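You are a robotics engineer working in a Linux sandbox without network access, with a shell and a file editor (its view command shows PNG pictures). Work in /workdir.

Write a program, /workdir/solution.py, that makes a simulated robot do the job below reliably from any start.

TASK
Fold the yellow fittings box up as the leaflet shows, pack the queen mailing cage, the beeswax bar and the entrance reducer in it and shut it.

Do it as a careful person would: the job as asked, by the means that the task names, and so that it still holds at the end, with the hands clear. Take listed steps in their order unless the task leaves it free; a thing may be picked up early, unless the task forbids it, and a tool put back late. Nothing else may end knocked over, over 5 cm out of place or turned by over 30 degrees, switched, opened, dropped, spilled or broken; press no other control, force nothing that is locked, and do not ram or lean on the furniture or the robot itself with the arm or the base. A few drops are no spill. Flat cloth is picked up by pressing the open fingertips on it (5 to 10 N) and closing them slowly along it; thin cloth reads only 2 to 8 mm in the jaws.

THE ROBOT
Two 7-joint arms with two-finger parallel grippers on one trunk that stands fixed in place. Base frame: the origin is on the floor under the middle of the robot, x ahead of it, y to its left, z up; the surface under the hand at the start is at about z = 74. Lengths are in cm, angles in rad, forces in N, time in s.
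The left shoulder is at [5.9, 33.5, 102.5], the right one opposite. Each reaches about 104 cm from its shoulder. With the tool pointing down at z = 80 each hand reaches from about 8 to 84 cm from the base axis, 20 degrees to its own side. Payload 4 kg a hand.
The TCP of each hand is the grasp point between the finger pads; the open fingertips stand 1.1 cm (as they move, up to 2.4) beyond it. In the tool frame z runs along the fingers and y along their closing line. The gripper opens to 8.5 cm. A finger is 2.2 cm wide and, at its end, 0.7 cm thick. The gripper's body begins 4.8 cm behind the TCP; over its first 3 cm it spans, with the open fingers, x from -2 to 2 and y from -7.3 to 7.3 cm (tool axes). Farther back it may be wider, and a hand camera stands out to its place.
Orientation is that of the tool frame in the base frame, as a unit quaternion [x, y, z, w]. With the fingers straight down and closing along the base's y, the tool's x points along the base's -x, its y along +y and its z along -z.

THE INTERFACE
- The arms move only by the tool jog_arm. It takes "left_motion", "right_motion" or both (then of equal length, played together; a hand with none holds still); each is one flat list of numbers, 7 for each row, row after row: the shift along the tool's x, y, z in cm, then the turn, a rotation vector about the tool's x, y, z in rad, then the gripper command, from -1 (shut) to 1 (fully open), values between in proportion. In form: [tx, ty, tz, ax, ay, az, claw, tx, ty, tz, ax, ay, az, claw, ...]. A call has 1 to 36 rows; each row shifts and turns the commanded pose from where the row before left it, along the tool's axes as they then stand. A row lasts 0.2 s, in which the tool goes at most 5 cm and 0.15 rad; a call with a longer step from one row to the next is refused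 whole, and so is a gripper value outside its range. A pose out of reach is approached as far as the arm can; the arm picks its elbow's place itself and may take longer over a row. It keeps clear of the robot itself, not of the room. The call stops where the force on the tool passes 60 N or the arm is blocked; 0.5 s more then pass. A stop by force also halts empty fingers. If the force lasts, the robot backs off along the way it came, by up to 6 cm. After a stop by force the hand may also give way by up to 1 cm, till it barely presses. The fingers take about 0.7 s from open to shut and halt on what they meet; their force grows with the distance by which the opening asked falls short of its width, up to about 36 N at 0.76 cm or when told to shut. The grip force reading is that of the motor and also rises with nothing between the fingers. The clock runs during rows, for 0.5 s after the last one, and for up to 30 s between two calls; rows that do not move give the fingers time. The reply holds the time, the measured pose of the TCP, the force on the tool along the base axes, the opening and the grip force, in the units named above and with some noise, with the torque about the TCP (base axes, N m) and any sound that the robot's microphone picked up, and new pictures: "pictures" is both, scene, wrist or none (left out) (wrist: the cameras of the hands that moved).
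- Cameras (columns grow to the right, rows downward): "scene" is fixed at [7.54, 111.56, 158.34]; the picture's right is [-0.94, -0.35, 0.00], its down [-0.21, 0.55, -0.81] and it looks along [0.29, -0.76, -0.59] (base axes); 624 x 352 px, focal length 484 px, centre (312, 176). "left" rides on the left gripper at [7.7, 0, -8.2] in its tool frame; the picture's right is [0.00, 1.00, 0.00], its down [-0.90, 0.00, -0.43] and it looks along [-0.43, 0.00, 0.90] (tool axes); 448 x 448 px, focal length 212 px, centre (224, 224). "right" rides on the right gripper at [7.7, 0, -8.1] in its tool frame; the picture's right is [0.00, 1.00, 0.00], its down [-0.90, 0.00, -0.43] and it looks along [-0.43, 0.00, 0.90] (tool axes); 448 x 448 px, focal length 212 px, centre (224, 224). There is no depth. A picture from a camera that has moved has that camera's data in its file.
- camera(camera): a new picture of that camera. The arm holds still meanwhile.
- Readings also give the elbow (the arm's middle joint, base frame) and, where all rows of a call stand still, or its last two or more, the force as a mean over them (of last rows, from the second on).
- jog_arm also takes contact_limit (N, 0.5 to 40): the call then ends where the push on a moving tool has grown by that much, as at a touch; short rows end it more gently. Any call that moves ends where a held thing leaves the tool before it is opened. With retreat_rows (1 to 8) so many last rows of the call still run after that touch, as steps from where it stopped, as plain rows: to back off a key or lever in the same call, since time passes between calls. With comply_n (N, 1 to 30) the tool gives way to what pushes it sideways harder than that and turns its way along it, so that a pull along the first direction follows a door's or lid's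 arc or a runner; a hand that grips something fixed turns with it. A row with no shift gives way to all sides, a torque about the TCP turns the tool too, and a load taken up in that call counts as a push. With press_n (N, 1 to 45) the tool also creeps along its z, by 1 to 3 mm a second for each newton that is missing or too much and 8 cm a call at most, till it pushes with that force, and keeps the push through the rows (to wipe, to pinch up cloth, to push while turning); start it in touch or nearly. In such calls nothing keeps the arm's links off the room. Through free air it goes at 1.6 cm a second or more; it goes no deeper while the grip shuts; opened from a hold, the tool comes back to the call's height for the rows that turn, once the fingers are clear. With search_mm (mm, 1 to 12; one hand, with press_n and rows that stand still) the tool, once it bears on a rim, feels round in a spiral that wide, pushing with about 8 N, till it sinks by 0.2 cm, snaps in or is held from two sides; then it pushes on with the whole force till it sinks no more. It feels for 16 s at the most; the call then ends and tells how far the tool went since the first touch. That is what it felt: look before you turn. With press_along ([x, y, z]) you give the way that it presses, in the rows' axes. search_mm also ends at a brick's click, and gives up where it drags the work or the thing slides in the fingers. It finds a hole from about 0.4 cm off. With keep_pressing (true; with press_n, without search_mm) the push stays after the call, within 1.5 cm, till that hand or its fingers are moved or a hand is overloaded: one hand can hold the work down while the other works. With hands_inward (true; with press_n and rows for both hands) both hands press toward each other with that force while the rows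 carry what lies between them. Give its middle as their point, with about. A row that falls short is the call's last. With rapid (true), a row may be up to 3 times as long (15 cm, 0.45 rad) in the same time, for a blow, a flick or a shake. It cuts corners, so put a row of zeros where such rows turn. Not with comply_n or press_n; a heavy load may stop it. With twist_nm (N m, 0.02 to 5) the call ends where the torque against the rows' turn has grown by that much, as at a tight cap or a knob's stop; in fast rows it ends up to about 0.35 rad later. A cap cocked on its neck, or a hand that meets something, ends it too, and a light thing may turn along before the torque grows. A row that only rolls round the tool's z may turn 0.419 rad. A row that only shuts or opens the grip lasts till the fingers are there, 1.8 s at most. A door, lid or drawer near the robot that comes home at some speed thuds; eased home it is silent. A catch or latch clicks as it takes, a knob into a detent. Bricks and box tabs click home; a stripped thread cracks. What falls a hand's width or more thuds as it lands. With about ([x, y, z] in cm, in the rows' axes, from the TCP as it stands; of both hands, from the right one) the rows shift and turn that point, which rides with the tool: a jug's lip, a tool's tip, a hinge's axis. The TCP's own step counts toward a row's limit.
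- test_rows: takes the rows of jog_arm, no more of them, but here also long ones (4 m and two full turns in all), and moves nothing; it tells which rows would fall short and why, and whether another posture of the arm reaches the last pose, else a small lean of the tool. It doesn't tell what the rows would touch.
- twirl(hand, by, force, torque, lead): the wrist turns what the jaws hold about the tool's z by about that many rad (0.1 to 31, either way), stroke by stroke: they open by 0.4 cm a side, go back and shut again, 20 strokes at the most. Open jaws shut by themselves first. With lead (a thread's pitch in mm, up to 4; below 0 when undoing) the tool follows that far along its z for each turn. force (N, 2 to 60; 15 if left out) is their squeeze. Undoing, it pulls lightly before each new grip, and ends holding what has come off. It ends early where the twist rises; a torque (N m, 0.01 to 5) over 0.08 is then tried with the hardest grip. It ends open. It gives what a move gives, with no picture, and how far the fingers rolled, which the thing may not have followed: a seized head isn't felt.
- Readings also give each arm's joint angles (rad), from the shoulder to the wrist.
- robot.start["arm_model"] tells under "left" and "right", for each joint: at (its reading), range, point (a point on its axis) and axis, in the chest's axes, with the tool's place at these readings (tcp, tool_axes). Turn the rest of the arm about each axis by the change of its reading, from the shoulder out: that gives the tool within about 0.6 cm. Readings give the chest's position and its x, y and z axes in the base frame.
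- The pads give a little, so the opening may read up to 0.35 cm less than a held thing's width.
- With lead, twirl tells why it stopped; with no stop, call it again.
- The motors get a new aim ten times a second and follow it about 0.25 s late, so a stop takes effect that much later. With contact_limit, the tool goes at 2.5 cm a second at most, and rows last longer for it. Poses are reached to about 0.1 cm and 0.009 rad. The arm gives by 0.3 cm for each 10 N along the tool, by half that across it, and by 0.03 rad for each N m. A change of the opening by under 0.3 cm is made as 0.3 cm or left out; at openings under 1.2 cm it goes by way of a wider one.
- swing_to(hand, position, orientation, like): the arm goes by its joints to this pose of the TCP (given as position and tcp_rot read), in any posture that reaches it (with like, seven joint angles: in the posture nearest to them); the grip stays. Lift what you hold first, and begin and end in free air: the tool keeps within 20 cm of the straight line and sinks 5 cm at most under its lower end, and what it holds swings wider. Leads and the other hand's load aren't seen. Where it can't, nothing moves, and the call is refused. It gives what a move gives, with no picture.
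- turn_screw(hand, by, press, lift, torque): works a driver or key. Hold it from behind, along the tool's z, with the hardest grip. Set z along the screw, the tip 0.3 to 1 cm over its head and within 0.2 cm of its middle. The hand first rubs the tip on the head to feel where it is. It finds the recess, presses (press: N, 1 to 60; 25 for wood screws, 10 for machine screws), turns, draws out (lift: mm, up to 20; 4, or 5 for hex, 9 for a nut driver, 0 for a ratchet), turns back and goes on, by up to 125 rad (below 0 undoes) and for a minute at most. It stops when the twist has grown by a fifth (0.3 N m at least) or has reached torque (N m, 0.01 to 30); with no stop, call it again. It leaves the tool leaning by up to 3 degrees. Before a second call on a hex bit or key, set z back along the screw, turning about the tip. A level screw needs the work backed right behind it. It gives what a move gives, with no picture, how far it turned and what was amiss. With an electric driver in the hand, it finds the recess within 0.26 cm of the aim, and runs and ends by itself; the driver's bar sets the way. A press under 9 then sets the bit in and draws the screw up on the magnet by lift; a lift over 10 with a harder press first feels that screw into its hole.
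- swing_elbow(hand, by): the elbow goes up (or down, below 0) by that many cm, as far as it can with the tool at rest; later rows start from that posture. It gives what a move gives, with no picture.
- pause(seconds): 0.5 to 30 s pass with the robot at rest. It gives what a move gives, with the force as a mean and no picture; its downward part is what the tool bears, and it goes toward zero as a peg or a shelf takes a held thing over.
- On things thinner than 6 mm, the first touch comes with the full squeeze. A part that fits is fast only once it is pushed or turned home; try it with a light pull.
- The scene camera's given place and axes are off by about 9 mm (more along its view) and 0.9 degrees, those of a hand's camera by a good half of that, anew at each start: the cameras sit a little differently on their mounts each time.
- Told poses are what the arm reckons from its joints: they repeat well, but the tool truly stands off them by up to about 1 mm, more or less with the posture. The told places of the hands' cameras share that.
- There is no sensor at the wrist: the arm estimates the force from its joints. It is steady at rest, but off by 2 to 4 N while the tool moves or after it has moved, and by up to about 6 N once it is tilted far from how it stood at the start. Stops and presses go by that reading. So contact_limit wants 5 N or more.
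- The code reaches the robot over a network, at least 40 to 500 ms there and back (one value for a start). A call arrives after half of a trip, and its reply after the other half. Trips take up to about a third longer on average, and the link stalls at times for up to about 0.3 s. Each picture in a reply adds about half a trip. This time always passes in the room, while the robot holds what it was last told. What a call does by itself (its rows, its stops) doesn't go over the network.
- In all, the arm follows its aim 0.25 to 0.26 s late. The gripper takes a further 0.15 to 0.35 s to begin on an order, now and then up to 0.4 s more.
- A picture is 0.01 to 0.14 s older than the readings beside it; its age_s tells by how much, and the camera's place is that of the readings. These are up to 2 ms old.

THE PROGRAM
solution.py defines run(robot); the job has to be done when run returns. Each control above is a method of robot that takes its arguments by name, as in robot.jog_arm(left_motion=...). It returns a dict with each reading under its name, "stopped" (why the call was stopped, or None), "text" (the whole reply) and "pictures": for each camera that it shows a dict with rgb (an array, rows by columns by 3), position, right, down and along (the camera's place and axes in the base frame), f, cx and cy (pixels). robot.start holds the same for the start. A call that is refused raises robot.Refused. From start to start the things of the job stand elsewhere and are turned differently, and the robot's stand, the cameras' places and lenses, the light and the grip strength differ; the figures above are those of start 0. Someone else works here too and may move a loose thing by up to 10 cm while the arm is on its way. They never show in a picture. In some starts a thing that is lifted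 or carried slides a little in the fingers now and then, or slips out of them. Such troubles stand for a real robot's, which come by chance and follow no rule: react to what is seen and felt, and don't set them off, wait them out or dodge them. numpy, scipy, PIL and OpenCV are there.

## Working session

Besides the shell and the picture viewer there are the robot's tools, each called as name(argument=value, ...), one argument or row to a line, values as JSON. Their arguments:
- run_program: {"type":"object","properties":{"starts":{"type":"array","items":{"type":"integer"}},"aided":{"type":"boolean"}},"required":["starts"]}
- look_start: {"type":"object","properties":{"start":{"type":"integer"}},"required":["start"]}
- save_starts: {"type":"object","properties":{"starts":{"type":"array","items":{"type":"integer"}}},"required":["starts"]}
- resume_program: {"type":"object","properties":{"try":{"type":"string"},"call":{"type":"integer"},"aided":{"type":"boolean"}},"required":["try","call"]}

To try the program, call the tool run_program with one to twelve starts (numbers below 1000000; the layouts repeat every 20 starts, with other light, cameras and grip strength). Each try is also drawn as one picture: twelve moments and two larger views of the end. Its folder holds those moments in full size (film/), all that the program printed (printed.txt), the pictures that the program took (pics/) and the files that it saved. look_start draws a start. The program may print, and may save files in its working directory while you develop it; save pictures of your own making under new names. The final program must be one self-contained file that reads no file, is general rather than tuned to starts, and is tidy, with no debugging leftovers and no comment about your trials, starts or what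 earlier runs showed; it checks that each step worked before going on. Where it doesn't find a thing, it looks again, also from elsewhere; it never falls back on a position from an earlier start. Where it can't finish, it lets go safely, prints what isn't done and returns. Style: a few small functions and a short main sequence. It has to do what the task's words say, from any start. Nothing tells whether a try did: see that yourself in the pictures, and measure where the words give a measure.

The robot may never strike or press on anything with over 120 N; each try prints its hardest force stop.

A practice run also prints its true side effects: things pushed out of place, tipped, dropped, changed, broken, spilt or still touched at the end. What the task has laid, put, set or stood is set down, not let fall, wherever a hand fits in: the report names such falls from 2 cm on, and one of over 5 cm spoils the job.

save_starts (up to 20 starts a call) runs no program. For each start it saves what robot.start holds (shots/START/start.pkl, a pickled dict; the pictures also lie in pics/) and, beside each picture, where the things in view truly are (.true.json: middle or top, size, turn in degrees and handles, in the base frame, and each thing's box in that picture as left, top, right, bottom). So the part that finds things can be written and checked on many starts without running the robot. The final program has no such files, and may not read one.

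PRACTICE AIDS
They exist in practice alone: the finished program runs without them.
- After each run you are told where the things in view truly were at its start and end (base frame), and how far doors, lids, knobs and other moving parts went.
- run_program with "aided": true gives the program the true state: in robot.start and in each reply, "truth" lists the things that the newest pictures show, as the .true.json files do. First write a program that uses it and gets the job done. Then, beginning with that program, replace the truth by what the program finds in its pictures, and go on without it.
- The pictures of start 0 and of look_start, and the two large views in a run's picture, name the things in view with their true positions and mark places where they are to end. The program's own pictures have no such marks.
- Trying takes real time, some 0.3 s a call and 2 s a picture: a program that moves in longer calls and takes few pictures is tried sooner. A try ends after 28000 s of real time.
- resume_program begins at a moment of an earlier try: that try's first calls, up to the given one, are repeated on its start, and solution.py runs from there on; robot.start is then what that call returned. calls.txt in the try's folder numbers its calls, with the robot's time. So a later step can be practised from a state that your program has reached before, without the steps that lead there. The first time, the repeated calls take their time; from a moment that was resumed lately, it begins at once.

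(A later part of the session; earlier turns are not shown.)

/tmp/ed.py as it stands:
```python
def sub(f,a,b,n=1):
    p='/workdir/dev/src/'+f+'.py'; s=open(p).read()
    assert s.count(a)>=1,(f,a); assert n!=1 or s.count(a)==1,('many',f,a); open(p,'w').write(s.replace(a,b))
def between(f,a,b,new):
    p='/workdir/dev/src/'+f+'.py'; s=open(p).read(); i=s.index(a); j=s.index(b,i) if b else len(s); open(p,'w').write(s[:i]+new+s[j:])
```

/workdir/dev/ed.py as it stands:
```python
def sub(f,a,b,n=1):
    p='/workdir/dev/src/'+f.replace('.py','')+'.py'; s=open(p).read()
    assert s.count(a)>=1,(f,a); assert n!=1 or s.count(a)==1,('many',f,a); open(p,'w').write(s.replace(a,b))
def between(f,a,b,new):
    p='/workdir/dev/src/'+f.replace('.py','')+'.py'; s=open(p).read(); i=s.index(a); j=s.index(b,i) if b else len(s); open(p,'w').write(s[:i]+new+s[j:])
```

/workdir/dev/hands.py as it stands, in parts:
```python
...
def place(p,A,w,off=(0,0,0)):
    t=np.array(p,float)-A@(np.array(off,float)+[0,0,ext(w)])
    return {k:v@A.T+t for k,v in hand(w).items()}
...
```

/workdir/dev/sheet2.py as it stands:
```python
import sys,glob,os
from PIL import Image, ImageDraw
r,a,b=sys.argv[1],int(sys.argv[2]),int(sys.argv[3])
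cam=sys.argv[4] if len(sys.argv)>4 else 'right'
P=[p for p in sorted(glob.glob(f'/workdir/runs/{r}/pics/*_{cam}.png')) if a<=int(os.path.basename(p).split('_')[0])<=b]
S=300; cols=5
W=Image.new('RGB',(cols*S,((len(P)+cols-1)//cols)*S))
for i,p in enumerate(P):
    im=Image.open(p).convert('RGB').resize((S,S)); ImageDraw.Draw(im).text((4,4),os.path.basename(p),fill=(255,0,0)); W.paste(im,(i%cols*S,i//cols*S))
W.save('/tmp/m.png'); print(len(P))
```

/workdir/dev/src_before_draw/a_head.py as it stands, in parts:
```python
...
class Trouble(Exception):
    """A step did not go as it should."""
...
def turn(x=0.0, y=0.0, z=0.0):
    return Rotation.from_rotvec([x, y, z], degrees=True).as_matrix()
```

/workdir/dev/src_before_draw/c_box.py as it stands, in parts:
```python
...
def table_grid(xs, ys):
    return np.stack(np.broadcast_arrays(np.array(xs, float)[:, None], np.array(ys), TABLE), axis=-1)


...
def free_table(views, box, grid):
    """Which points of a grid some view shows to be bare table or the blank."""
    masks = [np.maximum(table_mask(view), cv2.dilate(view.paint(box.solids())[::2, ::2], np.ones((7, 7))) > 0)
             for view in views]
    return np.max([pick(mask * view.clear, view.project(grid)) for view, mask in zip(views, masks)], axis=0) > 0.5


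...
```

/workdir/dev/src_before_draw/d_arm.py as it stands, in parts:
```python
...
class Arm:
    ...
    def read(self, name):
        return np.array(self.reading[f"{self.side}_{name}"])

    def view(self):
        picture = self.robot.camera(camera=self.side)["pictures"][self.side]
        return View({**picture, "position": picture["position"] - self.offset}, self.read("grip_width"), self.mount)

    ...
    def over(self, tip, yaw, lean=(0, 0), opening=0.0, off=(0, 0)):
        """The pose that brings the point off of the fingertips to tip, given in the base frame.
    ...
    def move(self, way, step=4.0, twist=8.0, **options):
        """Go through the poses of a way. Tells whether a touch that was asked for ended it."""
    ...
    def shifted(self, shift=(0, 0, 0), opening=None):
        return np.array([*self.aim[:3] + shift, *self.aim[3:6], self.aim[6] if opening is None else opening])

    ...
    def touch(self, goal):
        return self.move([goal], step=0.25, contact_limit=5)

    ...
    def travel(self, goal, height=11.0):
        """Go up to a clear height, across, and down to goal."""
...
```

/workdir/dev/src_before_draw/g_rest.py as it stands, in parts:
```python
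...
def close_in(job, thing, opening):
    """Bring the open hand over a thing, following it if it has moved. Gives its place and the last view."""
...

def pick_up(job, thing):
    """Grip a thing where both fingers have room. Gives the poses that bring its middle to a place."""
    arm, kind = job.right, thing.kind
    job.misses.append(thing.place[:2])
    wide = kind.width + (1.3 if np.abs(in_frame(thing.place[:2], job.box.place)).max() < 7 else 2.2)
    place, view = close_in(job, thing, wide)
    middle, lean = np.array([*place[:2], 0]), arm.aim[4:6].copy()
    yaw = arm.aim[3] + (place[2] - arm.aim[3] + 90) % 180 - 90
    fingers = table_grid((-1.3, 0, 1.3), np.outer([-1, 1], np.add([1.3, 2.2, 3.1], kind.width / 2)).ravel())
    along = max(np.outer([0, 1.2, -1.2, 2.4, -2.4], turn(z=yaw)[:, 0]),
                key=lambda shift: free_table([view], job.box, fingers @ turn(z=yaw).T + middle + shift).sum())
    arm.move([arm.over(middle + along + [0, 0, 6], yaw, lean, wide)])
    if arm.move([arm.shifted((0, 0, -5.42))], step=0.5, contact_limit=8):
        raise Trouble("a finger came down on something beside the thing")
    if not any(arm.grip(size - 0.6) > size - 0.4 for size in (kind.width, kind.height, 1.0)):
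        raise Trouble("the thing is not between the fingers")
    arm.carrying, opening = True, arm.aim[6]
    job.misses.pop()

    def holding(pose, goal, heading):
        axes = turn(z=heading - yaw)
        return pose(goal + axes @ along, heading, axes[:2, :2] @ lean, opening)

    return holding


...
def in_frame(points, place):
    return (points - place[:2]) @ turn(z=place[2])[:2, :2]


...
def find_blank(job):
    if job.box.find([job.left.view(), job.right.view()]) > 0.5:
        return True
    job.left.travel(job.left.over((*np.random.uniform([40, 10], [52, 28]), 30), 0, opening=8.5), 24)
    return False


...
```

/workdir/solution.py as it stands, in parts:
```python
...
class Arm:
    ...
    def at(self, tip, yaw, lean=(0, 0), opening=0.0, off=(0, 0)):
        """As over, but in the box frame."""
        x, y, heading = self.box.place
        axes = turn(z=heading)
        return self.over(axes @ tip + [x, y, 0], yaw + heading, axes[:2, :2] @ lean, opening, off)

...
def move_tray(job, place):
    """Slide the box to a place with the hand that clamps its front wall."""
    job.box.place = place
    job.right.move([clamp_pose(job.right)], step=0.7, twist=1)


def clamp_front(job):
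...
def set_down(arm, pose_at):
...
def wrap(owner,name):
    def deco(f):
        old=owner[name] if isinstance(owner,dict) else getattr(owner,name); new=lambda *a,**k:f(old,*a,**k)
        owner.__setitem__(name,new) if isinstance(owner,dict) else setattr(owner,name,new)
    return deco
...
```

```bash
cd /workdir && python3 - <<'E'
exec(open('/workdir/dev/ed.py').read())
sub('g_rest','job.right.view()]) > 0.5:','job.right.view()]) > 0.3:')
sub('g_rest','''def pick_up(job, thing):''','''def finger_room(job, view, place, xs, ys):
    """Which points of a grid about a place are bare table or flat card, and not at a wall of the box."""
    grid = table_grid(xs, ys) @ turn(z=place[2]).T + [*place[:2], 0]
    at_wall = abs(np.max(abs(in_frame(grid[..., :2], job.box.place)) - [8.7, 7.5], axis=-1)) < 1
    return free_table([view], job.box, grid) & ~(at_wall & bool(job.box.angles))


def draw_clear(job, view, place):
    """Press the shut fingertips on a thing and draw it toward the side that has more room."""
    arm, (x, y, yaw) = job.right, place
    side = max((-1, 1), key=lambda one: finger_room(job, view, place, [0], one * np.arange(2.6, 9)).cumprod().sum())
    arm.travel(arm.over((x, y, 3.8), yaw, arm.aim[4:6]), 7)
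    if arm.touch(arm.shifted((0, 0, -2.6))):
        arm.move([arm.aim] * 4 + [arm.shifted(3.5 * side * turn(z=yaw)[:, 1])], step=0.4, press_n=8)


def pick_up(job, thing):''')
between('g_rest','''    fingers = table_grid((-1.3''','''    arm.move([arm.over(middle + along''','''    place, beside = (*place[:2], yaw), np.outer([-1, 1], np.add([1.3, 2.2, 3.1], kind.width / 2)).ravel()
    along = turn(z=yaw)[:, 0] * max((0, 1.2, -1.2, 2.4, -2.4), key=lambda shift: finger_room(
        job, view, place, np.add(shift, [-1.3, 0, 1.3]), beside).sum())
''')
sub('g_rest','''        raise Trouble("a finger came down on something beside the thing")''','''        draw_clear(job, view, place)
        raise Trouble("a finger came down on something beside the thing")''')
E
sed -n '/^def finger_room/,/^def set_down/p' dev/src/g_rest.py; ls runs/074_start436/state*; sed -n '640,656p' runs/074_start436/calls.txt | cut -c1-150; grep -n "stop\|touch" runs/074_start436/calls.txt | head -0; wc -l runs/074_start436/calls.txt
```

```text
def finger_room(job, view, place, xs, ys):
    """Which points of a grid about a place are bare table or flat card, and not at a wall of the box."""
    grid = table_grid(xs, ys) @ turn(z=place[2]).T + [*place[:2], 0]
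    at_wall = abs(np.max(abs(in_frame(grid[..., :2], job.box.place)) - [8.7, 7.5], axis=-1)) < 1
    return free_table([view], job.box, grid) & ~(at_wall & bool(job.box.angles))


def draw_clear(job, view, place):
    """Press the shut fingertips on a thing and draw it toward the side that has more room."""
    arm, (x, y, yaw) = job.right, place
    side = max((-1, 1), key=lambda one: finger_room(job, view, place, [0], one * np.arange(2.6, 9)).cumprod().sum())
    arm.travel(arm.over((x, y, 3.8), yaw, arm.aim[4:6]), 7)
    if arm.touch(arm.shifted((0, 0, -2.6))):
        arm.move([arm.aim] * 4 + [arm.shifted(3.5 * side * turn(z=yaw)[:, 1])], step=0.4, press_n=8)


def pick_up(job, thing):
    """Grip a thing where both fingers have room. Gives the poses that bring its middle to a place."""
    arm, kind = job.right, thing.kind
    job.misses.append(thing.place[:2])
    wide = kind.width + (1.3 if np.abs(in_frame(thing.place[:2], job.box.place)).max() < 7 else 2.2)
    place, view = close_in(job, thing, wide)
    middle, lean = np.array([*place[:2], 0]), arm.aim[4:6].copy()
    yaw = arm.aim[3] + (place[2] - arm.aim[3] + 90) % 180 - 90
    place, beside = (*place[:2], yaw), np.outer([-1, 1], np.add([1.3, 2.2, 3.1], kind.width / 2)).ravel()
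    along = turn(z=yaw)[:, 0] * max((0, 1.2, -1.2, 2.4, -2.4), key=lambda shift: finger_room(
        job, view, place, np.add(shift, [-1.3, 0, 1.3]), beside).sum())
    arm.move([arm.over(middle + along + [0, 0, 6], yaw, lean, wide)])
    if arm.move([arm.shifted((0, 0, -5.42))], step=0.5, contact_limit=8):
        draw_clear(job, view, place)
        raise Trouble("a finger came down on something beside the thing")
    if not any(arm.grip(size - 0.6) > size - 0.4 for size in (kind.width, kind.height, 1.0)):
        raise Trouble("the thing is not between the fingers")
    arm.carrying, opening = True, arm.aim[6]
    job.misses.pop()

    def holding(pose, goal, heading):
        axes = turn(z=heading - yaw)
        return pose(goal + axes @ along, heading, axes[:2, :2] @ lean, opening)

    return holding


def set_down(arm, pose_at):
runs/074_start436/state_0.pk
runs/074_start436/state_101.pk
runs/074_start436/state_144.pk
runs/074_start436/state_185.pk
runs/074_start436/state_2.pk
runs/074_start436/state_212.pk
runs/074_start436/state_259.pk
runs/074_start436/state_289.pk
runs/074_start436/state_317.pk
runs/074_start436/state_340.pk
runs/074_start436/state_379.pk
runs/074_start436/state_38.pk
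runs/074_start436/state_417.pk
runs/074_start436/state_459.pk
runs/074_start436/state_487.pk
runs/074_start436/state_497.pk
runs/074_start436/state_572.pk
runs/074_start436/state_71.pk
runs/074_start436/state_858.pk
runs/074_start436/state_924.pk
640 1394.2 s jog_arm
641 1396.4 s jog_arm
642 1398.9 s jog_arm
643 1400.4 s jog_arm
644 1401.4 s jog_arm
645 1403.3 s jog_arm
646 1405.0 s jog_arm
647 1405.2 s camera
648 1405.6 s camera
649 1410.7 s jog_arm
650 1413.2 s swing_to
651 1414.1 s jog_arm
652 1418.4 s jog_arm
653 1421.2 s jog_arm
654 1423.7 s jog_arm
655 1425.6 s jog_arm
656 1427.3 s jog_arm
952 runs/074_start436/calls.txt
```

```bash
cd /workdir && dev/mk3 '"pack the bees"' '"pack the bees"' None runs/074_start436/state_572.pk && tail -c 300 solution.py | head -c 100
```

```text
\x89C\x18\x00\x00\x00\x00\x00\x80B@\x00\x00\x00\x00\x00\x004@\x00\x00\x00\x00\x00\x00\x00\x00\x94t\x
```

resume_program(
  try="074_start436",
  call=648,
  aided=true,
)

```text
start 436: the program ran to its end; ended at 1441 s after 20 calls; force stops 0; side effects: queen mailing cage was let fall 5 cm into its place; picture: runs/076_start436/film.png
truly, at the start (base frame, cm): yellow fittings box middle [35.7, 20.1, 74.1], turned 7.0 degrees; queen mailing cage middle [56.1, -3.7, 75.0], turned -153.0 degrees; yellow fittings box inside top [35.7, 20.3, 74.3], turned 7.0 degrees; beeswax bar middle [36.9, -4.1, 74.9], turned 31.0 degrees; entrance reducer middle [44.8, -19.3, 74.9], turned -11.0 degrees; fittings box leaflet middle [67.1, 27.4, 87.3], turned -88.0 degrees; yellow fittings box right back ear middle [45.5, 31.4, 74.1], turned to 0.0 degrees (shut 90.0, open 0.0); yellow fittings box right side middle [46.7, 21.5, 74.1], turned to 0.0 degrees (shut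 90.0, open 0.0); yellow fittings box right lid wing middle [43.2, 41.1, 74.1], turned to 0.0 degrees (shut 90.0, open 0.0); yellow fittings box back wall middle [34.5, 30.1, 74.1], turned to -0.0 degrees (shut 90.0, open 0.0); yellow fittings box right front ear middle [48.0, 11.3, 74.1], turned to -0.0 degrees (shut 90.0, open 0.0); yellow fittings box lid middle [33.3, 39.6, 74.1], turned to 0.0 degrees (shut 90.0, open 0.0); yellow fittings box front wall middle [37.0, 10.1, 74.1], turned to -0.0 degrees (shut 90.0, open 0.0); yellow fittings box lid flap middle [32.2, 48.6, 74.1], turned to 0.0 degrees (shut 90.0, open 0.0); yellow fittings box wall top middle [37.3, 7.4, 74.1], turned to -0.0 degrees (shut 90.0, open 0.0); yellow fittings box inner wall middle [37.6, 4.7, 74.1], turned to 0.0 degrees (shut 90.0, open 0.0)
truly, at the end (base frame, cm): yellow fittings box middle [36.9, 19.9, 74.1], turned 0.0 degrees; queen mailing cage middle [32.3, 20.2, 75.3], turned -90.0 degrees; yellow fittings box inside top [36.9, 20.1, 74.3], turned 0.0 degrees; beeswax bar middle [41.4, 20.0, 75.2], turned -91.0 degrees; entrance reducer middle [44.8, -19.3, 74.9], turned -11.0 degrees; yellow fittings box wall top middle [36.9, 12.5, 79.0], turned to 88.8 degrees (shut 90.0, open 0.0); yellow fittings box right front ear middle [42.6, 12.5, 76.6], turned to 89.6 degrees (shut 90.0, open 0.0); yellow fittings box right side middle [45.6, 19.9, 76.6], turned to 89.2 degrees (shut 90.0, open 0.0); yellow fittings box inner wall middle [36.9, 12.9, 76.6], turned to 90.3 degrees (shut 90.0, open 0.0); yellow fittings box front wall middle [36.9, 12.2, 76.6], turned to 89.4 degrees (shut 90.0, open 0.0); yellow fittings box lid flap middle [36.9, 43.7, 86.5], turned to 51.1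 degrees (shut 90.0, open 0.0); yellow fittings box right back ear middle [42.9, 27.4, 76.6], turned to 85.0 degrees (shut 90.0, open 0.0); yellow fittings box left front ear middle [31.1, 12.6, 76.6], turned to 89.6 degrees (shut 90.0, open 0.0); yellow fittings box left side middle [28.2, 19.9, 76.6], turned to 89.3 degrees (shut 90.0, open 0.0); yellow fittings box back wall middle [36.9, 29.7, 75.2], turned to 26.3 degrees (shut 90.0, open 0.0); yellow fittings box left back ear middle [30.9, 27.5, 76.6], turned to 84.0 degrees (shut 90.0, open 0.0)
truly, parts that move: yellow fittings box right back ear turns from 90 (shut) to 0 (open) degrees: 0 at the start, -74 to 85.2 on the way, 85 at the end; yellow fittings box right side turns from 90 (shut) to 0 (open) degrees: 0 at the start, 0 to 159.8 on the way, 89.2 at the end; yellow fittings box right lid wing turns from 90 (shut) to 0 (open) degrees: 0 at the start, 0 to 109.1 on the way, 89.5 at the end; yellow fittings box back wall turns from 90 (shut) to 0 (open) degrees: -0 at the start, -1.3 to 28.3 on the way, 26.3 at the end; yellow fittings box right front ear turns from 90 (shut) to 0 (open) degrees: -0 at the start, -74 to 105.6 on the way, 89.6 at the end; yellow fittings box lid turns from 90 (shut) to 0 (open) degrees: 0 at the start, -0.5 to 10.2 on the way, 9 at the end; yellow fittings box front wall turns from 90 (shut) to 0 (open) degrees: -0 at the start, -0.1 to 92.4 on the way, 89.4 at the end; yellow fittings box lid flap turns from 90 (shut) to 0 (open) degrees: 0 at the start, 0 to 71.6 on the way, 51.1 at the end
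```

```bash
cd /workdir && cat > dev/hook_wall.py <<'E'

TODO={}
def HOOK(job,name):
    if 'pack' in name: TODO['go']=name
@wrap(globals(),'lay_in_lane')
def _(old,job,thing,lane):
    name=TODO.pop('go',None)
    if not name: return old(job,thing,lane)
    arm,holding=job.right,pick_up(job,thing); h=thing.kind.width/2
    if MODE=='front' or 'redu' in name:
        arm.travel(holding(arm.at,(0,-13,4),0),6); set_down(arm,lambda z:holding(arm.at,(0,-13,z),0))
        arm.travel(arm.at((0,-17,.5),0),6); arm.move([arm.at((0,-7.95-2*h-.7-GAP,.5),0)],step=.5); arm.move([arm.at((0,-17,.5),0)])
    else:
        arm.travel(holding(arm.at,(-14,0,4),-90),8); set_down(arm,lambda z:holding(arm.at,(-14,0,z),-90))
        arm.travel(arm.at((-18,0,.5),-90),6); arm.move([arm.at((-8.9-2*h-.7-GAP,0,.5),-90)],step=.5); arm.move([arm.at((-18,0,.5),-90)])
    raise Trouble('pushed to the wall')
@wrap(globals(),'draw_clear')
def _(old,job,view,place):
    job.line+=' DRAW from %s'%in_frame(np.array(place[:2]),job.box.place); old(job,view,place); job.line+=' to %s'%in_frame(job.right.aim[:2],job.box.place)
MODE='front'; GAP=0.3
E
dev/mk3 '"pack the queen"' '"pack the entr"' None runs/074_start436/state_497.pk && cat dev/hook_wall.py >> solution.py; cat runs/076_start436/log.txt
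```

```text
0 pack the beeswax bar: 1:b0.4 2:b0.1 4:q0.1
t 1440 rms [0.02 0.03 0.19]
```

resume_program(
  try="074_start436",
  call=497,
  aided=true,
)

```text
start 436: the program ran to its end; ended at 1601 s after 287 calls; force stops 0; side effects: none; picture: runs/077_start436/film.png
truly, at the start (base frame, cm): yellow fittings box middle [35.7, 20.1, 74.1], turned 7.0 degrees; queen mailing cage middle [56.1, -3.7, 75.0], turned -153.0 degrees; yellow fittings box inside top [35.7, 20.3, 74.3], turned 7.0 degrees; beeswax bar middle [36.9, -4.1, 74.9], turned 31.0 degrees; entrance reducer middle [44.8, -19.3, 74.9], turned -11.0 degrees; fittings box leaflet middle [67.1, 27.4, 87.3], turned -88.0 degrees; yellow fittings box right back ear middle [45.5, 31.4, 74.1], turned to 0.0 degrees (shut 90.0, open 0.0); yellow fittings box right side middle [46.7, 21.5, 74.1], turned to 0.0 degrees (shut 90.0, open 0.0); yellow fittings box right lid wing middle [43.2, 41.1, 74.1], turned to 0.0 degrees (shut 90.0, open 0.0); yellow fittings box back wall middle [34.5, 30.1, 74.1], turned to -0.0 degrees (shut 90.0, open 0.0); yellow fittings box right front ear middle [48.0, 11.3, 74.1], turned to -0.0 degrees (shut 90.0, open 0.0); yellow fittings box lid middle [33.3, 39.6, 74.1], turned to 0.0 degrees (shut 90.0, open 0.0); yellow fittings box front wall middle [37.0, 10.1, 74.1], turned to -0.0 degrees (shut 90.0, open 0.0); yellow fittings box lid flap middle [32.2, 48.6, 74.1], turned to 0.0 degrees (shut 90.0, open 0.0); yellow fittings box wall top middle [37.3, 7.4, 74.1], turned to -0.0 degrees (shut 90.0, open 0.0); yellow fittings box inner wall middle [37.6, 4.7, 74.1], turned to 0.0 degrees (shut 90.0, open 0.0)
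truly, at the end (base frame, cm): yellow fittings box middle [37.0, 20.1, 74.1], turned 0.0 degrees; queen mailing cage middle [32.4, 20.2, 75.3], turned -90.0 degrees; yellow fittings box inside top [37.0, 20.3, 74.3], turned 0.0 degrees; beeswax bar middle [41.5, 20.2, 75.2], turned -91.0 degrees; entrance reducer middle [37.0, 20.3, 75.2], turned -91.0 degrees; yellow fittings box wall top middle [36.9, 12.7, 79.0], turned to 88.4 degrees (shut 90.0, open 0.0); yellow fittings box inner wall middle [36.9, 13.1, 76.6], turned to 90.8 degrees (shut 90.0, open 0.0); yellow fittings box left front ear middle [31.2, 12.8, 76.6], turned to 89.6 degrees (shut 90.0, open 0.0); yellow fittings box left side middle [28.3, 20.2, 76.6], turned to 89.2 degrees (shut 90.0, open 0.0); yellow fittings box right side middle [45.7, 20.0, 76.6], turned to 89.1 degrees (shut 90.0, open 0.0); yellow fittings box lid flap middle [37.2, 45.1, 84.8], turned to 51.1 degrees (shut 90.0, open 0.0); yellow fittings box right back ear middle [43.1, 27.6, 76.6], turned to 84.9 degrees (shut 90.0, open 0.0); yellow fittings box left back ear middle [31.1, 27.7, 76.6], turned to 83.9 degrees (shut 90.0, open 0.0); yellow fittings box back wall middle [37.1, 30.0, 75.0], turned to 21.8 degrees (shut 90.0, open 0.0); yellow fittings box right lid wing middle [45.4, 37.8, 81.1], turned to 89.5 degrees (shut 90.0, open 0.0); yellow fittings box lid middle [37.2, 38.5, 79.4], turned to 7.0 degrees (shut 90.0, open 0.0)
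truly, parts that move: yellow fittings box right back ear turns from 90 (shut) to 0 (open) degrees: 0 at the start, -74 to 85.2 on the way, 84.9 at the end; yellow fittings box right side turns from 90 (shut) to 0 (open) degrees: 0 at the start, 0 to 159.8 on the way, 89.1 at the end; yellow fittings box right lid wing turns from 90 (shut) to 0 (open) degrees: 0 at the start, 0 to 109.1 on the way, 89.5 at the end; yellow fittings box back wall turns from 90 (shut) to 0 (open) degrees: -0 at the start, -1.3 to 28.3 on the way, 21.8 at the end; yellow fittings box right front ear turns from 90 (shut) to 0 (open) degrees: -0 at the start, -74 to 105.6 on the way, 89.6 at the end; yellow fittings box lid turns from 90 (shut) to 0 (open) degrees: 0 at the start, -0.5 to 10.2 on the way, 7 at the end; yellow fittings box front wall turns from 90 (shut) to 0 (open) degrees: -0 at the start, -0.1 to 92.4 on the way, 89.4 at the end; yellow fittings box lid flap turns from 90 (shut) to 0 (open) degrees: 0 at the start, 0 to 71.6 on the way, 51.1 at the end
pack: pushed to the wall
pack: a finger came down on something beside the thing
pack: a finger came down on something beside the thing
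pack: the thing is not between the fingers
pack: pushed to the wall
pack: a finger came down on something beside the thing
pack: the thing is not to be seen
pack: a finger came down on something beside the thing
pack: a finger came down on something beside the thing
```

```bash
cd /workdir && cat runs/077_start436/log.txt; grep draw_clear runs/077_start436/moves.txt | cut -c1-100; python3 dev/sheet2.py 077_start436 0 2000 right
```

```text
0 pack the queen mailing: 1:q0.1b0.5 2:q0.1b0.1 => TROUBLE
  !! pack: pushed to the wall
31 pack the queen mailing: 4:b0.5 5:b0.2 6:q0.2 7:q0.2 DRAW from [ 0.66 -9.88] to [  0.75 -12.84] => TROUBLE
  !! pack: a finger came down on something beside the thing
56 pack the queen mailing: 9:q0.3b0.5 10:q0.2 DRAW from [  0.68 -12.13] to [  0.95 -15.16] => TROUBLE
  !! pack: a finger came down on something beside the thing
77 pack the queen mailing: 12:q0.2b0.5 13:q0.3 15:q0.0
96 pack the beeswax bar: 16:b0.5 17:b0.1 => TROUBLE
  !! pack: the thing is not between the fingers
116 pack the beeswax bar: 19: 20:b0.3 21:b0.2 23:
138 pack the entrance redu: 24:e0.3 25:e0.1 => TROUBLE
  !! pack: pushed to the wall
168 pack the entrance redu: 27:e0.4 28: 29:e0.2 30: 31: 32:e0.3 33:e0.1 DRAW from [-0.29 -9.65] to [ -0.33 -13.2 ] => TROUBLE
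  !! pack: a finger came down on something beside the thing
202 pack the entrance redu: 35:e0.3 36: 37:e0.2 38: 39: 40:e0.2 41:e0.1 => TROUBLE
  !! pack: the thing is not to be seen
226 pack the entrance redu: 43:e0.3 44:e0.1 DRAW from [ -0.12 -10.15] to [ -0.13 -13.66] => TROUBLE
  !! pack: a finger came down on something beside the thing
247 pack the entrance redu: 46:e0.3 47:e0.1 DRAW from [ -0.01 -11.4 ] to [  0.06 -14.57] => TROUBLE
  !! pack: a finger came down on something beside the thing
268 pack the entrance redu: 49:e0.4 50:e0.1 52:e0.1
t 1601 rms [0.04 0.07 0.25]
47 draw_clear r tip [  0.69 -12.9    1.88] F [-0.  3.  8.] w 0.00  [28.2, -12.8, 132.02] [0.757, 0.7
68 draw_clear r tip [  0.89 -15.21   1.91] F [-1.  3.  9.] w 0.00  [29.11, -14.69, 132.59] [0.689, 0
193 draw_clear r tip [ -0.4  -13.28   0.12] F [ 0.  0. -1.] w 0.00  [31.62, -14.4, 130.18] [0.648, 0
238 draw_clear r tip [ -0.19 -13.74   1.91] F [-1. -2.  8.] w 0.00  [29.0, -13.91, 132.0] [0.712, 0.
259 draw_clear r tip [  0.   -14.63   2.01] F [ 0.  3. 10.] w 0.00  [29.71, -15.2, 132.31] [0.665, 0
52
```

```bash
cd /workdir && python3 - <<'E'
exec(open('/workdir/dev/ed.py').read())
between('g_rest','''    side = max((-1, 1), key=lambda one''','''def pick_up''','''    rooms = [side * finger_room(job, view, place, [0], side * np.arange(2.6, 14)).cumprod().sum() for side in (-1, 1)]
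    arm.travel(arm.over((x, y, 3.8), yaw, arm.aim[4:6]), 7)
    if arm.touch(arm.shifted((0, 0, -2.6))):
        arm.move([arm.aim] * 8 + [arm.shifted(max(rooms, key=abs) / 2 * turn(z=yaw)[:, 1])], step=0.5, press_n=8)


''')
E
sed -i "s/MODE='front'/MODE='side'/" dev/hook_wall.py
dev/mk3 '"pack the queen"' '"pack the entr"' None runs/074_start436/state_497.pk && cat dev/hook_wall.py >> solution.py
```

```text
(no output)
```

resume_program(
  try="074_start436",
  call=497,
  aided=true,
)

```text
start 436: the program ran to its end; ended at 2062 s after 491 calls; force stops 1, the hardest at 60 N; side effects: none; picture: runs/078_start436/film.png
truly, at the start (base frame, cm): yellow fittings box middle [35.7, 20.1, 74.1], turned 7.0 degrees; queen mailing cage middle [56.1, -3.7, 75.0], turned -153.0 degrees; yellow fittings box inside top [35.7, 20.3, 74.3], turned 7.0 degrees; beeswax bar middle [36.9, -4.1, 74.9], turned 31.0 degrees; entrance reducer middle [44.8, -19.3, 74.9], turned -11.0 degrees; fittings box leaflet middle [67.1, 27.4, 87.3], turned -88.0 degrees; yellow fittings box right back ear middle [45.5, 31.4, 74.1], turned to 0.0 degrees (shut 90.0, open 0.0); yellow fittings box right side middle [46.7, 21.5, 74.1], turned to 0.0 degrees (shut 90.0, open 0.0); yellow fittings box right lid wing middle [43.2, 41.1, 74.1], turned to 0.0 degrees (shut 90.0, open 0.0); yellow fittings box back wall middle [34.5, 30.1, 74.1], turned to -0.0 degrees (shut 90.0, open 0.0); yellow fittings box right front ear middle [48.0, 11.3, 74.1], turned to -0.0 degrees (shut 90.0, open 0.0); yellow fittings box lid middle [33.3, 39.6, 74.1], turned to 0.0 degrees (shut 90.0, open 0.0); yellow fittings box front wall middle [37.0, 10.1, 74.1], turned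 to -0.0 degrees (shut 90.0, open 0.0); yellow fittings box lid flap middle [32.2, 48.6, 74.1], turned to 0.0 degrees (shut 90.0, open 0.0); yellow fittings box wall top middle [37.3, 7.4, 74.1], turned to -0.0 degrees (shut 90.0, open 0.0); yellow fittings box inner wall middle [37.6, 4.7, 74.1], turned to 0.0 degrees (shut 90.0, open 0.0)
truly, at the end (base frame, cm): yellow fittings box middle [68.7, -21.2, 74.1], turned 12.0 degrees; queen mailing cage middle [58.4, -23.1, 75.0], turned -78.0 degrees; yellow fittings box inside top [68.6, -21.0, 74.3], turned 12.0 degrees; beeswax bar middle [63.9, -21.3, 75.2], turned -77.0 degrees; entrance reducer middle [48.1, -18.8, 74.9], turned -9.0 degrees; yellow fittings box lid flap middle [64.0, 1.7, 87.0], turned to 50.6 degrees (shut 90.0, open 0.0); fittings box leaflet middle [69.8, 26.9, 87.3], turned -81.0 degrees; yellow fittings box wall top middle [70.1, -28.4, 79.0], turned to 88.0 degrees (shut 90.0, open 0.0); yellow fittings box right side middle [77.2, -19.5, 76.6], turned to 89.2 degrees (shut 90.0, open 0.0); yellow fittings box inner wall middle [70.0, -28.0, 76.6], turned to 91.1 degrees (shut 90.0, open 0.0); yellow fittings box front wall middle [70.2, -28.7, 76.6], turned to 89.4 degrees (shut 90.0, open 0.0); yellow fittings box right back ear middle [73.0, -12.6, 76.6], turned to 84.1 degrees (shut 90.0, open 0.0); yellow fittings box right lid wing middle [73.3, -3.1, 82.4], turned to 89.3 degrees (shut 90.0, open 0.0); yellow fittings box left side middle [60.2, -22.9, 76.6], turned to 89.6 degrees (shut 90.0, open 0.0); yellow fittings box left back ear middle [61.3, -14.9, 76.6], turned to 83.6 degrees (shut 90.0, open 0.0); yellow fittings box back wall middle [66.7, -11.6, 75.3], turned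 to 27.9 degrees (shut 90.0, open 0.0)
truly, parts that move: yellow fittings box right back ear turns from 90 (shut) to 0 (open) degrees: 0 at the start, 0 to 85 on the way, 84.1 at the end; yellow fittings box right side turns from 90 (shut) to 0 (open) degrees: 0 at the start, 0 to 89.3 on the way, 89.2 at the end; yellow fittings box right lid wing turns from 90 (shut) to 0 (open) degrees: 0 at the start, 0 to 89.5 on the way, 89.3 at the end; yellow fittings box back wall turns from 90 (shut) to 0 (open) degrees: -0 at the start, -0 to 28.2 on the way, 27.9 at the end; yellow fittings box right front ear turns from 90 (shut) to 0 (open) degrees: -0 at the start, -0 to 89.6 on the way, 89.6 at the end; yellow fittings box lid turns from 90 (shut) to 0 (open) degrees: 0 at the start, 0 to 9.2 on the way, 9.2 at the end; yellow fittings box front wall turns from 90 (shut) to 0 (open) degrees: -0 at the start, -0 to 90.5 on the way, 89.4 at the end; yellow fittings box lid flap turns from 90 (shut) to 0 (open) degrees: 0 at the start, 0 to 51.1 on the way, 50.6 at the end
pack: pushed to the wall
pack: the box cannot be made out
pack: the box cannot be made out
pack: stopped in row 16 (right hand): the force on the tool passed its limit at 60 N (the readings are from after the stop); the commanded pose is now the measured one
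pack: a finger came down on something beside the thing
pack: the thing is not between the fingers
pack: a finger came down on something beside the thing
pack: the thing is not to be seen
pack: pushed to the wall
pack: the box cannot be made out
pack: the box cannot be made out
pack: the box cannot be made out
pack: the box cannot be made out
pack: the box cannot be made out
pack: the box cannot be made out
```

```bash
cd /workdir && cat runs/078_start436/log.txt; grep draw_clear runs/078_start436/moves.txt | cut -c1-100; python3 dev/sheet2.py 078_start436 0 2000 right
```

```text
0 pack the queen mailing: 1:q0.1b0.5 2:q0.1b0.1 => TROUBLE
  !! pack: pushed to the wall
   wide search [ 49.24   9.22 -42.99] q 0.09
  49 look8 [ 49.24   9.22 -42.99] moved [ 11.88 -10.78 -43.48] err [  3.8    4.74 -43.34] q 0.09
33 pack the queen mailing: 4:b0.5 5:b0.2 6:q0.5 7:q0.3 => TROUBLE
  !! pack: the box cannot be made out
   wide search [45.46  4.69  0.47] q 0.69
   wide search [ 57.17  -9.07 -41.09] q 0.02
  93 look13 [45.48  3.89  2.95] moved [ 0.02 -0.8   2.49] err [-8.06 14.85  2.6 ] q 0.03
59 pack the queen mailing: 10: 11:q0.2b0.5 12: => TROUBLE
  !! pack: the box cannot be made out
   wide search [ 53.28 -10.97   6.09] q 0.66
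  103 look14 [ 53.28 -10.97   6.09] moved [  7.8  -14.86   3.13] err [0.12 0.23 0.95] q 0.66
   151 STOP stopped in row 16 (right hand): the force on the tool passed its limit at 60 N (the readings are from after the stop); the commanded pose is now the measured one
103 pack the queen mailing: 15: 16: 17: 18:q0.6 19: 20: 21:q0.8 22: 23:q0.2 DRAW from [-10.8    0.69] => TROUBLE
  !! pack: stopped in row 16 (right hand): the force on the tool passed its limit at 60 N (the readings are from after the stop); the commanded pose is now the measured one
  160 look24 [ 53.46 -10.58   8.33] moved [0.17 0.39 2.25] err [-0.08  1.17 -0.25] q 0.47
160 pack the queen mailing: 25:q0.0 26:q0.4 27: 28: 29:q0.3 30: 31:q0.4 32: 33:q0.2 DRAW from [-12.16   1.  ] to [-18.18   1.36] => TROUBLE
  !! pack: a finger came down on something beside the thing
   wide search [54.37 -9.25 10.4 ] q 0.36
  218 look34 [53.9  -9.36  9.92] moved [0.44 1.22 1.58] err [-0.05  1.62  0.3 ] q 0.46
218 pack the queen mailing: 35:q0.1 36:q0.0 37: 38: 39:q0.2 40: 41:q0.1 42: 43:q0.2 => TROUBLE
  !! pack: the thing is not between the fingers
  274 look44 [54.19 -8.98 13.35] moved [0.29 0.39 3.43] err [-0.11  1.24  0.34] q 0.46
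274 pack the queen mailing: 45:q0.1 46:q0.3q!42,12 47: 48: 49:q0.2 50: 51:q0.1 52:b0.2 53: DRAW from [ 7.03 -9.19] to [  5.44 -12.82] => TROUBLE
  !! pack: a finger came down on something beside the thing
   wide search [53.28 -9.29 18.79] q 0.47
  331 look54 [53.28 -9.29 18.79] moved [-0.91 -0.32  5.44] err [-0.16  1.2   0.71] q 0.47
   wide search [53.18 -7.46 12.25] q 0.55
331 pack the queen mailing: 55: 56:q0.1 57: 58: 59:q0.1 60:b0.1 61:q0.1 62:b0.1 63: 66:q0.1b0.1
389 pack the beeswax bar: 67:q0.1 68: 69:b0.1 70:q0.1 71:b0.1 72:q0.1 73: => TROUBLE
  !! pack: the thing is not to be seen
   410 NUDGE fittings box leaflet [0.  0.1 0. ] since 331
411 pack the beeswax bar: 75:q0.0b!49,-10 76:q0.2 => TROUBLE
  !! pack: pushed to the wall
   wide search [74.31 -9.56 -5.33] q 0.06
  452 look80 [53.79 -8.21 11.69] moved [ 0.79 -0.62 -0.08] err [-14.79  13.01   0.04] q 0.06
440 pack the beeswax bar: 78:q0.5b!49,-10 79: => TROUBLE
  !! pack: the box cannot be made out
   wide search [67.89 -8.   -8.54] q 0.16
  462 look81 [67.89 -8.   -8.54] moved [ 14.1    0.21 -20.24] err [ -0.77  13.2  -20.05] q 0.16
  !! pack: the box cannot be made out
   465 NUDGE fittings box leaflet [ 2.6 -0.6  0. ] since 459
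   467 NUDGE fittings box leaflet [0.1 0.  0. ] since 466
   wide search [ 66.99  -1.88 -12.57] q 0.12
  469 look82 [67.8  -7.23 -7.2 ] moved [-0.09  0.76  1.34] err [ -0.87  13.97 -18.61] q 0.12
  !! pack: the box cannot be made out
   wide search [ 66.95  -2.38 -11.92] q 0.14
  475 look83 [67.72 -6.61 -7.36] moved [-0.08  0.63 -0.16] err [ -0.94  14.59 -18.86] q 0.14
  !! pack: the box cannot be made out
   wide search [ 66.6   -4.21 -12.29] q 0.12
  481 look84 [67.64 -6.1  -7.46] moved [-0.07  0.51 -0.11] err [ -1.02  15.1  -18.97] q 0.13
  !! pack: the box cannot be made out
   wide search [ 66.93  -2.93 -12.83] q 0.13
  487 look85 [67.67 -6.07 -7.85] moved [ 0.03  0.02 -0.39] err [ -0.99  15.13 -19.36] q 0.13
  !! pack: the box cannot be made out
FAILED pack the beeswax bar
t 2062 rms [ 3.89  8.54 13.65]
151 draw_clear r tip [-13.49   0.77   1.91] F [-1. -1. -0.] w 0.00 touch [26.3, -19.08, 136.6] [0.62
208 draw_clear r tip [-18.26   1.29   1.42] F [ 0.  0. -0.] w 0.00  [24.4, -18.81, 137.51] [0.681, 0
322 draw_clear r tip [  5.35 -12.88   1.43] F [-0. -0. -2.] w 0.00  [39.21, -28.99, 128.0] [0.134, 0
85
```

```bash
cd /workdir && awk '$1>=20 && $1<=62' runs/078_start436/moves.txt | cut -c1-80;  awk '$1>=140 && $1<=152' runs/078_start436/moves.txt | cut -c1-80; ls runs/078_start436/pics | head -3; python3 dev/sheet2.py 078_start436 0 115 right
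```

```text
20 travel r tip [-18.01  -0.1    0.43] F [ 1. -0. -1.] w 0.00  [9.79, -1.1, 129.
21 _ r tip [-13.17  -0.03   0.44] F [-1. -1. -1.] w 0.00  [13.0, -0.89, 128.8] [
22 _ r tip [-17.95  -0.1    0.47] F [1. 0. 0.] w 0.00  [9.7, -1.09, 129.6] [1.47
23 let_go l tip [ 1.92 21.16 22.01] F [-2. -1.  2.] w 8.51  [11.69, 39.79, 143.6
24 grip r tip [-17.99  -0.07   0.45] F [ 1.  1. -0.] w 1.48  [9.7, -1.01, 129.62
25 let_go r tip [-18.06  -0.05   8.52] F [-0.  1.  0.] w 1.48  [9.09, -4.6, 133.
26 rise r tip [-18.1   -0.04  10.99] F [ 1. -1. -1.] w 1.48  [9.0, -5.6, 134.28]
27 travel l tip [ 1.98 21.03 22.01] F [-2.  0.  2.] w 8.51  [11.79, 39.9, 143.61
28 rise r tip [-17.98  -0.08  21.95] F [ 0. -0. -0.] w 1.48  [8.59, -9.09, 137.0
29 travel r tip [  5.97 -13.94  21.9 ] F [-0.  1. -2.] w 8.51  [23.42, -16.41, 1
31 travel r tip [  5.89 -14.    21.99] F [-1. -0. -1.] w 8.51  [27.01, -19.61, 1
34 travel r tip [  6.27 -28.15  17.  ] F [ 0.  0. -0.] w 8.51  [25.51, -27.7, 13
36 travel r tip [ 16.39 -29.11  16.95] F [ 1. -0.  1.] w 8.51  [26.09, -26.58, 1
38 travel r tip [ 2.8  -6.08 17.08] F [-1. -1. -0.] w 8.51  [27.6, -13.1, 132.6]
40 travel r tip [-10.84  -0.83   9.11] F [ 0. -1. -1.] w 5.51  [17.0, -5.79, 132
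41 travel r tip [-10.84  -0.78   8.07] F [ 1. -0. -2.] w 5.51  [17.29, -5.41, 13
43 pick_up r tip [-10.68   2.01   6.03] F [ 0. -1. -1.] w 5.51  [17.4, -3.0, 129
44 pick_up r tip [-10.69   1.95   0.59] F [0. 0. 1.] w 5.51  [18.2, -1.09, 127.0
45 grip r tip [-10.67   1.98   0.35] F [ 0. -1.  2.] w 3.48  [18.11, -1.22, 127.
46 rise r tip [-10.73   1.91   6.99] F [-1.  0. -3.] w 3.48  [17.49, -3.52, 130.
47 travel r tip [ -2.34 -13.63   7.08] F [ 0. -0. -1.] w 3.48  [21.79, -12.41, 1
50 let_go l tip [-29.04  16.19  22.  ] F [-1. -0.  1.] w 8.51  [11.81, 39.8, 143
51 touch r tip [ -8.37 -11.57   0.34] F [ 1. -1. -0.] w 3.48 touch [24.0, -9.51,
52 grip r tip [ -8.37 -11.58   0.55] F [ 1. -1. -0.] w 4.96  [24.0, -9.51, 132.4
53 let_go r tip [ -8.35 -11.64   8.58] F [-1. -0. -0.] w 4.96  [21.5, -13.2, 136
54 rise r tip [ -8.3  -11.69  10.99] F [0. 1. 0.] w 4.96  [20.8, -14.31, 137.09]
55 travel l tip [ 1.94 21.01 22.02] F [-1. -1. -1.] w 8.51  [36.38, 35.9, 131.39
56 rise r tip [ -8.31 -11.74  22.  ] F [ 0. -0. -1.] w 4.96  [18.21, -18.1, 139.
57 travel r tip [  6.01 -13.99  22.01] F [ 0. -1. -1.] w 8.47  [23.99, -26.21, 1
60 travel r tip [-2.37 -9.42 10.89] F [0. 1. 1.] w 7.47  [23.9, -18.8, 137.79] [
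62 travel r tip [-2.27 -9.5  10.98] F [-1. -1.  0.] w 7.47  [27.69, -23.69, 137.
140 travel r tip [ 9.09 -9.07 19.94] F [-1. -1. -0.] w 8.51  [30.51, -29.78, 136
142 travel r tip [-11.13   0.33   9.02] F [-1. -0.  2.] w 5.51  [22.99, -21.02, 
143 travel r tip [-11.12   0.35   8.01] F [-0. -0. -0.] w 5.51  [23.71, -20.67, 
145 pick_up r tip [-10.88   0.65   6.08] F [-1. -0. -1.] w 5.51  [25.01, -20.0, 
146 pick_up r tip [-10.88   0.68   1.27] F [-2. -3.  2.] w 5.51 touch [28.01, -1
147 rise r tip [-10.94   0.63   7.01] F [ 0. -0. -2.] w 5.51  [24.5, -20.69, 138
148 travel r tip [-10.83   0.64   7.  ] F [ 0. -1. -1.] w 0.00  [24.5, -20.69, 1
149 travel r tip [-10.86   0.62   3.72] F [ 0. -1. -1.] w 0.00  [26.5, -19.7, 13
150 touch r tip [-10.88   0.58   1.88] F [-0. -1.  1.] w 0.00 touch [27.7, -19.2
151 draw_clear r tip [-13.49   0.77   1.91] F [-1. -1. -0.] w 0.00 touch [26.3, 
152 let_go l tip [-3.11 36.31 21.97] F [-0.  1.  0.] w 8.51  [21.28, 38.41, 141.
1006_left.json
1006_left.png
1007_right.jsonTraceback (most recent call last):
    fh = fp.fileno()
         ^^^^^^^^^
AttributeError: '_idat' object has no attribute 'fileno'

During handling of the above exception, another exception occurred:

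Traceback (most recent call last):
  File "/workdir/dev/sheet2.py", line 10, in <module>
    W.save('/tmp/m.png'); print(len(P))
    ~~~~~~^^^^^^^^^^^^^^
ValueError: cannot write empty image
```

View /tmp/m.png

```bash
cd /workdir && cp dev/src_before_draw/g_rest.py dev/src/g_rest.py && python3 - <<'E'
exec(open('/workdir/dev/ed.py').read())
sub('g_rest','job.right.view()]) > 0.5:','job.right.view()]) > 0.3:')
sub('g_rest','''def pick_up(job, thing):''','''def keep_box_off(job, place):
    """Slide the box away from a thing that lies too near to a wall for the fingers; the step then begins anew."""
    spot = in_frame(place[:2], job.box.place)
    gaps = abs(spot) - [8.8, 7.95]
    if job.box.angles and 0 < gaps.max() < 4.8:
        goal = job.box.place - [*(6 - gaps) * np.sign(spot) * (gaps == gaps.max()), 0]
        clamp_front(job)
        move_tray(job, goal)
        raise Trouble("the thing lay too near to the box")


def pick_up(job, thing):''')
sub('g_rest','''    place, view = close_in(job, thing, wide)
''','''    place, view = close_in(job, thing, wide)
    keep_box_off(job, place)
''')
E
python3 - <<'E'
s=open('/workdir/dev/hook_wall.py').read()
i=s.index("@wrap(globals(),'draw_clear')"); s=s[:i]+"MODE='side'; GAP=0.3\n"
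s=s.replace("""    else:
        arm.travel(holding(arm.at,(-14""","""    elif 'bees' in name:
        arm.travel(holding(arm.at,(13.5,-4,4),-90),8); set_down(arm,lambda z:holding(arm.at,(13.5,-4,z),-90))
        arm.travel(arm.at((17,-4,.5),-90),6); arm.move([arm.at((8.9+2*h+.7+GAP+1,-4,.5),-90)],step=.5); arm.move([arm.at((17,-4,.5),-90)])
    else:
        arm.travel(holding(arm.at,(-14""")
open('/workdir/dev/hook_wall.py','w').write(s)
E
dev/mk3 '"pack the queen"' None None runs/074_start436/state_497.pk && cat dev/hook_wall.py >> solution.py
```

```text
(no output)
```

resume_program(
  try="074_start436",
  call=497,
  aided=true,
)

```text
start 436: the program ran to its end; ended at 1598 s after 296 calls; force stops 0; side effects: none; picture: runs/079_start436/film.png
truly, at the start (base frame, cm): yellow fittings box middle [35.7, 20.1, 74.1], turned 7.0 degrees; queen mailing cage middle [56.1, -3.7, 75.0], turned -153.0 degrees; yellow fittings box inside top [35.7, 20.3, 74.3], turned 7.0 degrees; beeswax bar middle [36.9, -4.1, 74.9], turned 31.0 degrees; entrance reducer middle [44.8, -19.3, 74.9], turned -11.0 degrees; fittings box leaflet middle [67.1, 27.4, 87.3], turned -88.0 degrees; yellow fittings box right back ear middle [45.5, 31.4, 74.1], turned to 0.0 degrees (shut 90.0, open 0.0); yellow fittings box right side middle [46.7, 21.5, 74.1], turned to 0.0 degrees (shut 90.0, open 0.0); yellow fittings box right lid wing middle [43.2, 41.1, 74.1], turned to 0.0 degrees (shut 90.0, open 0.0); yellow fittings box back wall middle [34.5, 30.1, 74.1], turned to -0.0 degrees (shut 90.0, open 0.0); yellow fittings box right front ear middle [48.0, 11.3, 74.1], turned to -0.0 degrees (shut 90.0, open 0.0); yellow fittings box lid middle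 [33.3, 39.6, 74.1], turned to 0.0 degrees (shut 90.0, open 0.0); yellow fittings box front wall middle [37.0, 10.1, 74.1], turned to -0.0 degrees (shut 90.0, open 0.0); yellow fittings box lid flap middle [32.2, 48.6, 74.1], turned to 0.0 degrees (shut 90.0, open 0.0); yellow fittings box wall top middle [37.3, 7.4, 74.1], turned to -0.0 degrees (shut 90.0, open 0.0); yellow fittings box inner wall middle [37.6, 4.7, 74.1], turned to 0.0 degrees (shut 90.0, open 0.0)
truly, at the end (base frame, cm): yellow fittings box middle [41.3, 19.9, 74.1], turned 0.0 degrees; queen mailing cage middle [25.5, 28.2, 75.0], turned -89.0 degrees; yellow fittings box inside top [41.3, 20.1, 74.3], turned 0.0 degrees; beeswax bar middle [36.7, 20.0, 75.2], turned -89.0 degrees; entrance reducer middle [44.8, -19.3, 74.9], turned -11.0 degrees; yellow fittings box lid flap middle [41.1, 43.8, 86.4], turned to 51.1 degrees (shut 90.0, open 0.0); yellow fittings box right lid wing middle [49.4, 37.0, 82.0], turned to 89.5 degrees (shut 90.0, open 0.0); yellow fittings box lid middle [41.1, 37.8, 80.3], turned to 8.8 degrees (shut 90.0, open 0.0); yellow fittings box left lid wing middle [32.9, 36.9, 82.0], turned to 89.6 degrees (shut 90.0, open 0.0); yellow fittings box wall top middle [41.3, 12.6, 79.0], turned to 87.0 degrees (shut 90.0, open 0.0); yellow fittings box right side middle [50.0, 20.0, 76.6], turned to 89.3 degrees (shut 90.0, open 0.0); yellow fittings box inner wall middle [41.3, 12.9, 76.6], turned to 92.2 degrees (shut 90.0, open 0.0); yellow fittings box front wall middle [41.3, 12.2, 76.6], turned to 89.4 degrees (shut 90.0, open 0.0); yellow fittings box left front ear middle [35.6, 12.5, 76.6], turned to 89.6 degrees (shut 90.0, open 0.0); yellow fittings box right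 back ear middle [47.2, 27.5, 76.6], turned to 85.0 degrees (shut 90.0, open 0.0); yellow fittings box back wall middle [41.2, 29.7, 75.2], turned to 26.0 degrees (shut 90.0, open 0.0)
truly, parts that move: yellow fittings box right back ear turns from 90 (shut) to 0 (open) degrees: 0 at the start, 0 to 85 on the way, 85 at the end; yellow fittings box right side turns from 90 (shut) to 0 (open) degrees: 0 at the start, 0 to 89.3 on the way, 89.3 at the end; yellow fittings box right lid wing turns from 90 (shut) to 0 (open) degrees: 0 at the start, 0 to 89.5 on the way, 89.5 at the end; yellow fittings box back wall turns from 90 (shut) to 0 (open) degrees: -0 at the start, -0 to 26.7 on the way, 26 at the end; yellow fittings box right front ear turns from 90 (shut) to 0 (open) degrees: -0 at the start, -0 to 89.6 on the way, 89.6 at the end; yellow fittings box lid turns from 90 (shut) to 0 (open) degrees: 0 at the start, 0 to 9.1 on the way, 8.8 at the end; yellow fittings box front wall turns from 90 (shut) to 0 (open) degrees: -0 at the start, -0 to 89.6 on the way, 89.4 at the end; yellow fittings box lid flap turns from 90 (shut) to 0 (open) degrees: 0 at the start, 0 to 51.1 on the way, 51.1 at the end
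pack: pushed to the wall
pack: the thing lay too near to the box
pack: the thing is not between the fingers
pack: the thing is not to be seen
pack: the thing is not to be seen
pack: the thing is not to be seen
pack: the thing is not to be seen
pack: the thing is not to be seen
pack: the thing is not to be seen
pack: the thing is not to be seen
pack: the thing is not to be seen
```

```bash
cd /workdir && cat runs/079_start436/log.txt
```

```text
0 pack the queen mailing: 1:q0.2b0.5 2:q0.1b0.1 => TROUBLE
  !! pack: pushed to the wall
33 pack the queen mailing: 4:b0.5 5:b0.2 6:q0.5 7: => TROUBLE
  !! pack: the thing lay too near to the box
62 pack the queen mailing: 10:b0.6 11:b0.4 12: 13: 14:b0.2 15:q0.3 16:q0.0 => TROUBLE
  !! pack: the thing is not between the fingers
91 pack the queen mailing: 18:b0.5 19:b0.2 20: 21: 22:b0.3 23:q0.2 24:b0.4 25:b0.2 27:q0.2b0.2
123 pack the beeswax bar: 28: 29: 30:b0.1 31: 32: 33:q0.3 34: => TROUBLE
  !! pack: the thing is not to be seen
148 pack the beeswax bar: 36: 37: 38:b0.2 39: 40: 41:q0.2 42:b0.1 => TROUBLE
  !! pack: the thing is not to be seen
170 pack the beeswax bar: 44: 45: 46:b0.1 47: 48: 49:q0.0 50:b0.3 => TROUBLE
  !! pack: the thing is not to be seen
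191 pack the beeswax bar: 52: 53: 54:b0.1 55: 56: 57:q0.3 58:b0.2 => TROUBLE
  !! pack: the thing is not to be seen
212 pack the beeswax bar: 60: 61: 62:b0.1 63: 64: 65:q0.2 66:b0.1 => TROUBLE
  !! pack: the thing is not to be seen
234 pack the beeswax bar: 68: 69: 70:b0.1 71: 72: 73:q0.0 74:b0.3 => TROUBLE
  !! pack: the thing is not to be seen
257 pack the beeswax bar: 76: 77: 78:b0.1 79: 80: 81:q0.1 82:b0.3 => TROUBLE
  !! pack: the thing is not to be seen
278 pack the beeswax bar: 84: 85: 86:b0.1 87: 88: 89:q0.2 90:b0.2 => TROUBLE
  !! pack: the thing is not to be seen
FAILED pack the beeswax bar
t 1598 rms [0.05 0.08 0.12]
```

```bash
cd /workdir && grep "pack the queen" runs/074_start431/log.txt | head -1 | cut -c1-30; N=$(grep "pack the queen" runs/074_start431/log.txt | head -1 | cut -d' ' -f1); dev/mk3 '"pack the queen"' None None runs/074_start431/state_$N.pk && cat dev/hook_wall.py >> solution.py; grep work runs/074_start431/log.txt
```

```text
492 pack the queen mailing: 56
   work [44. 20.  0.] [ 0.09 -0.02  0.  ]
```

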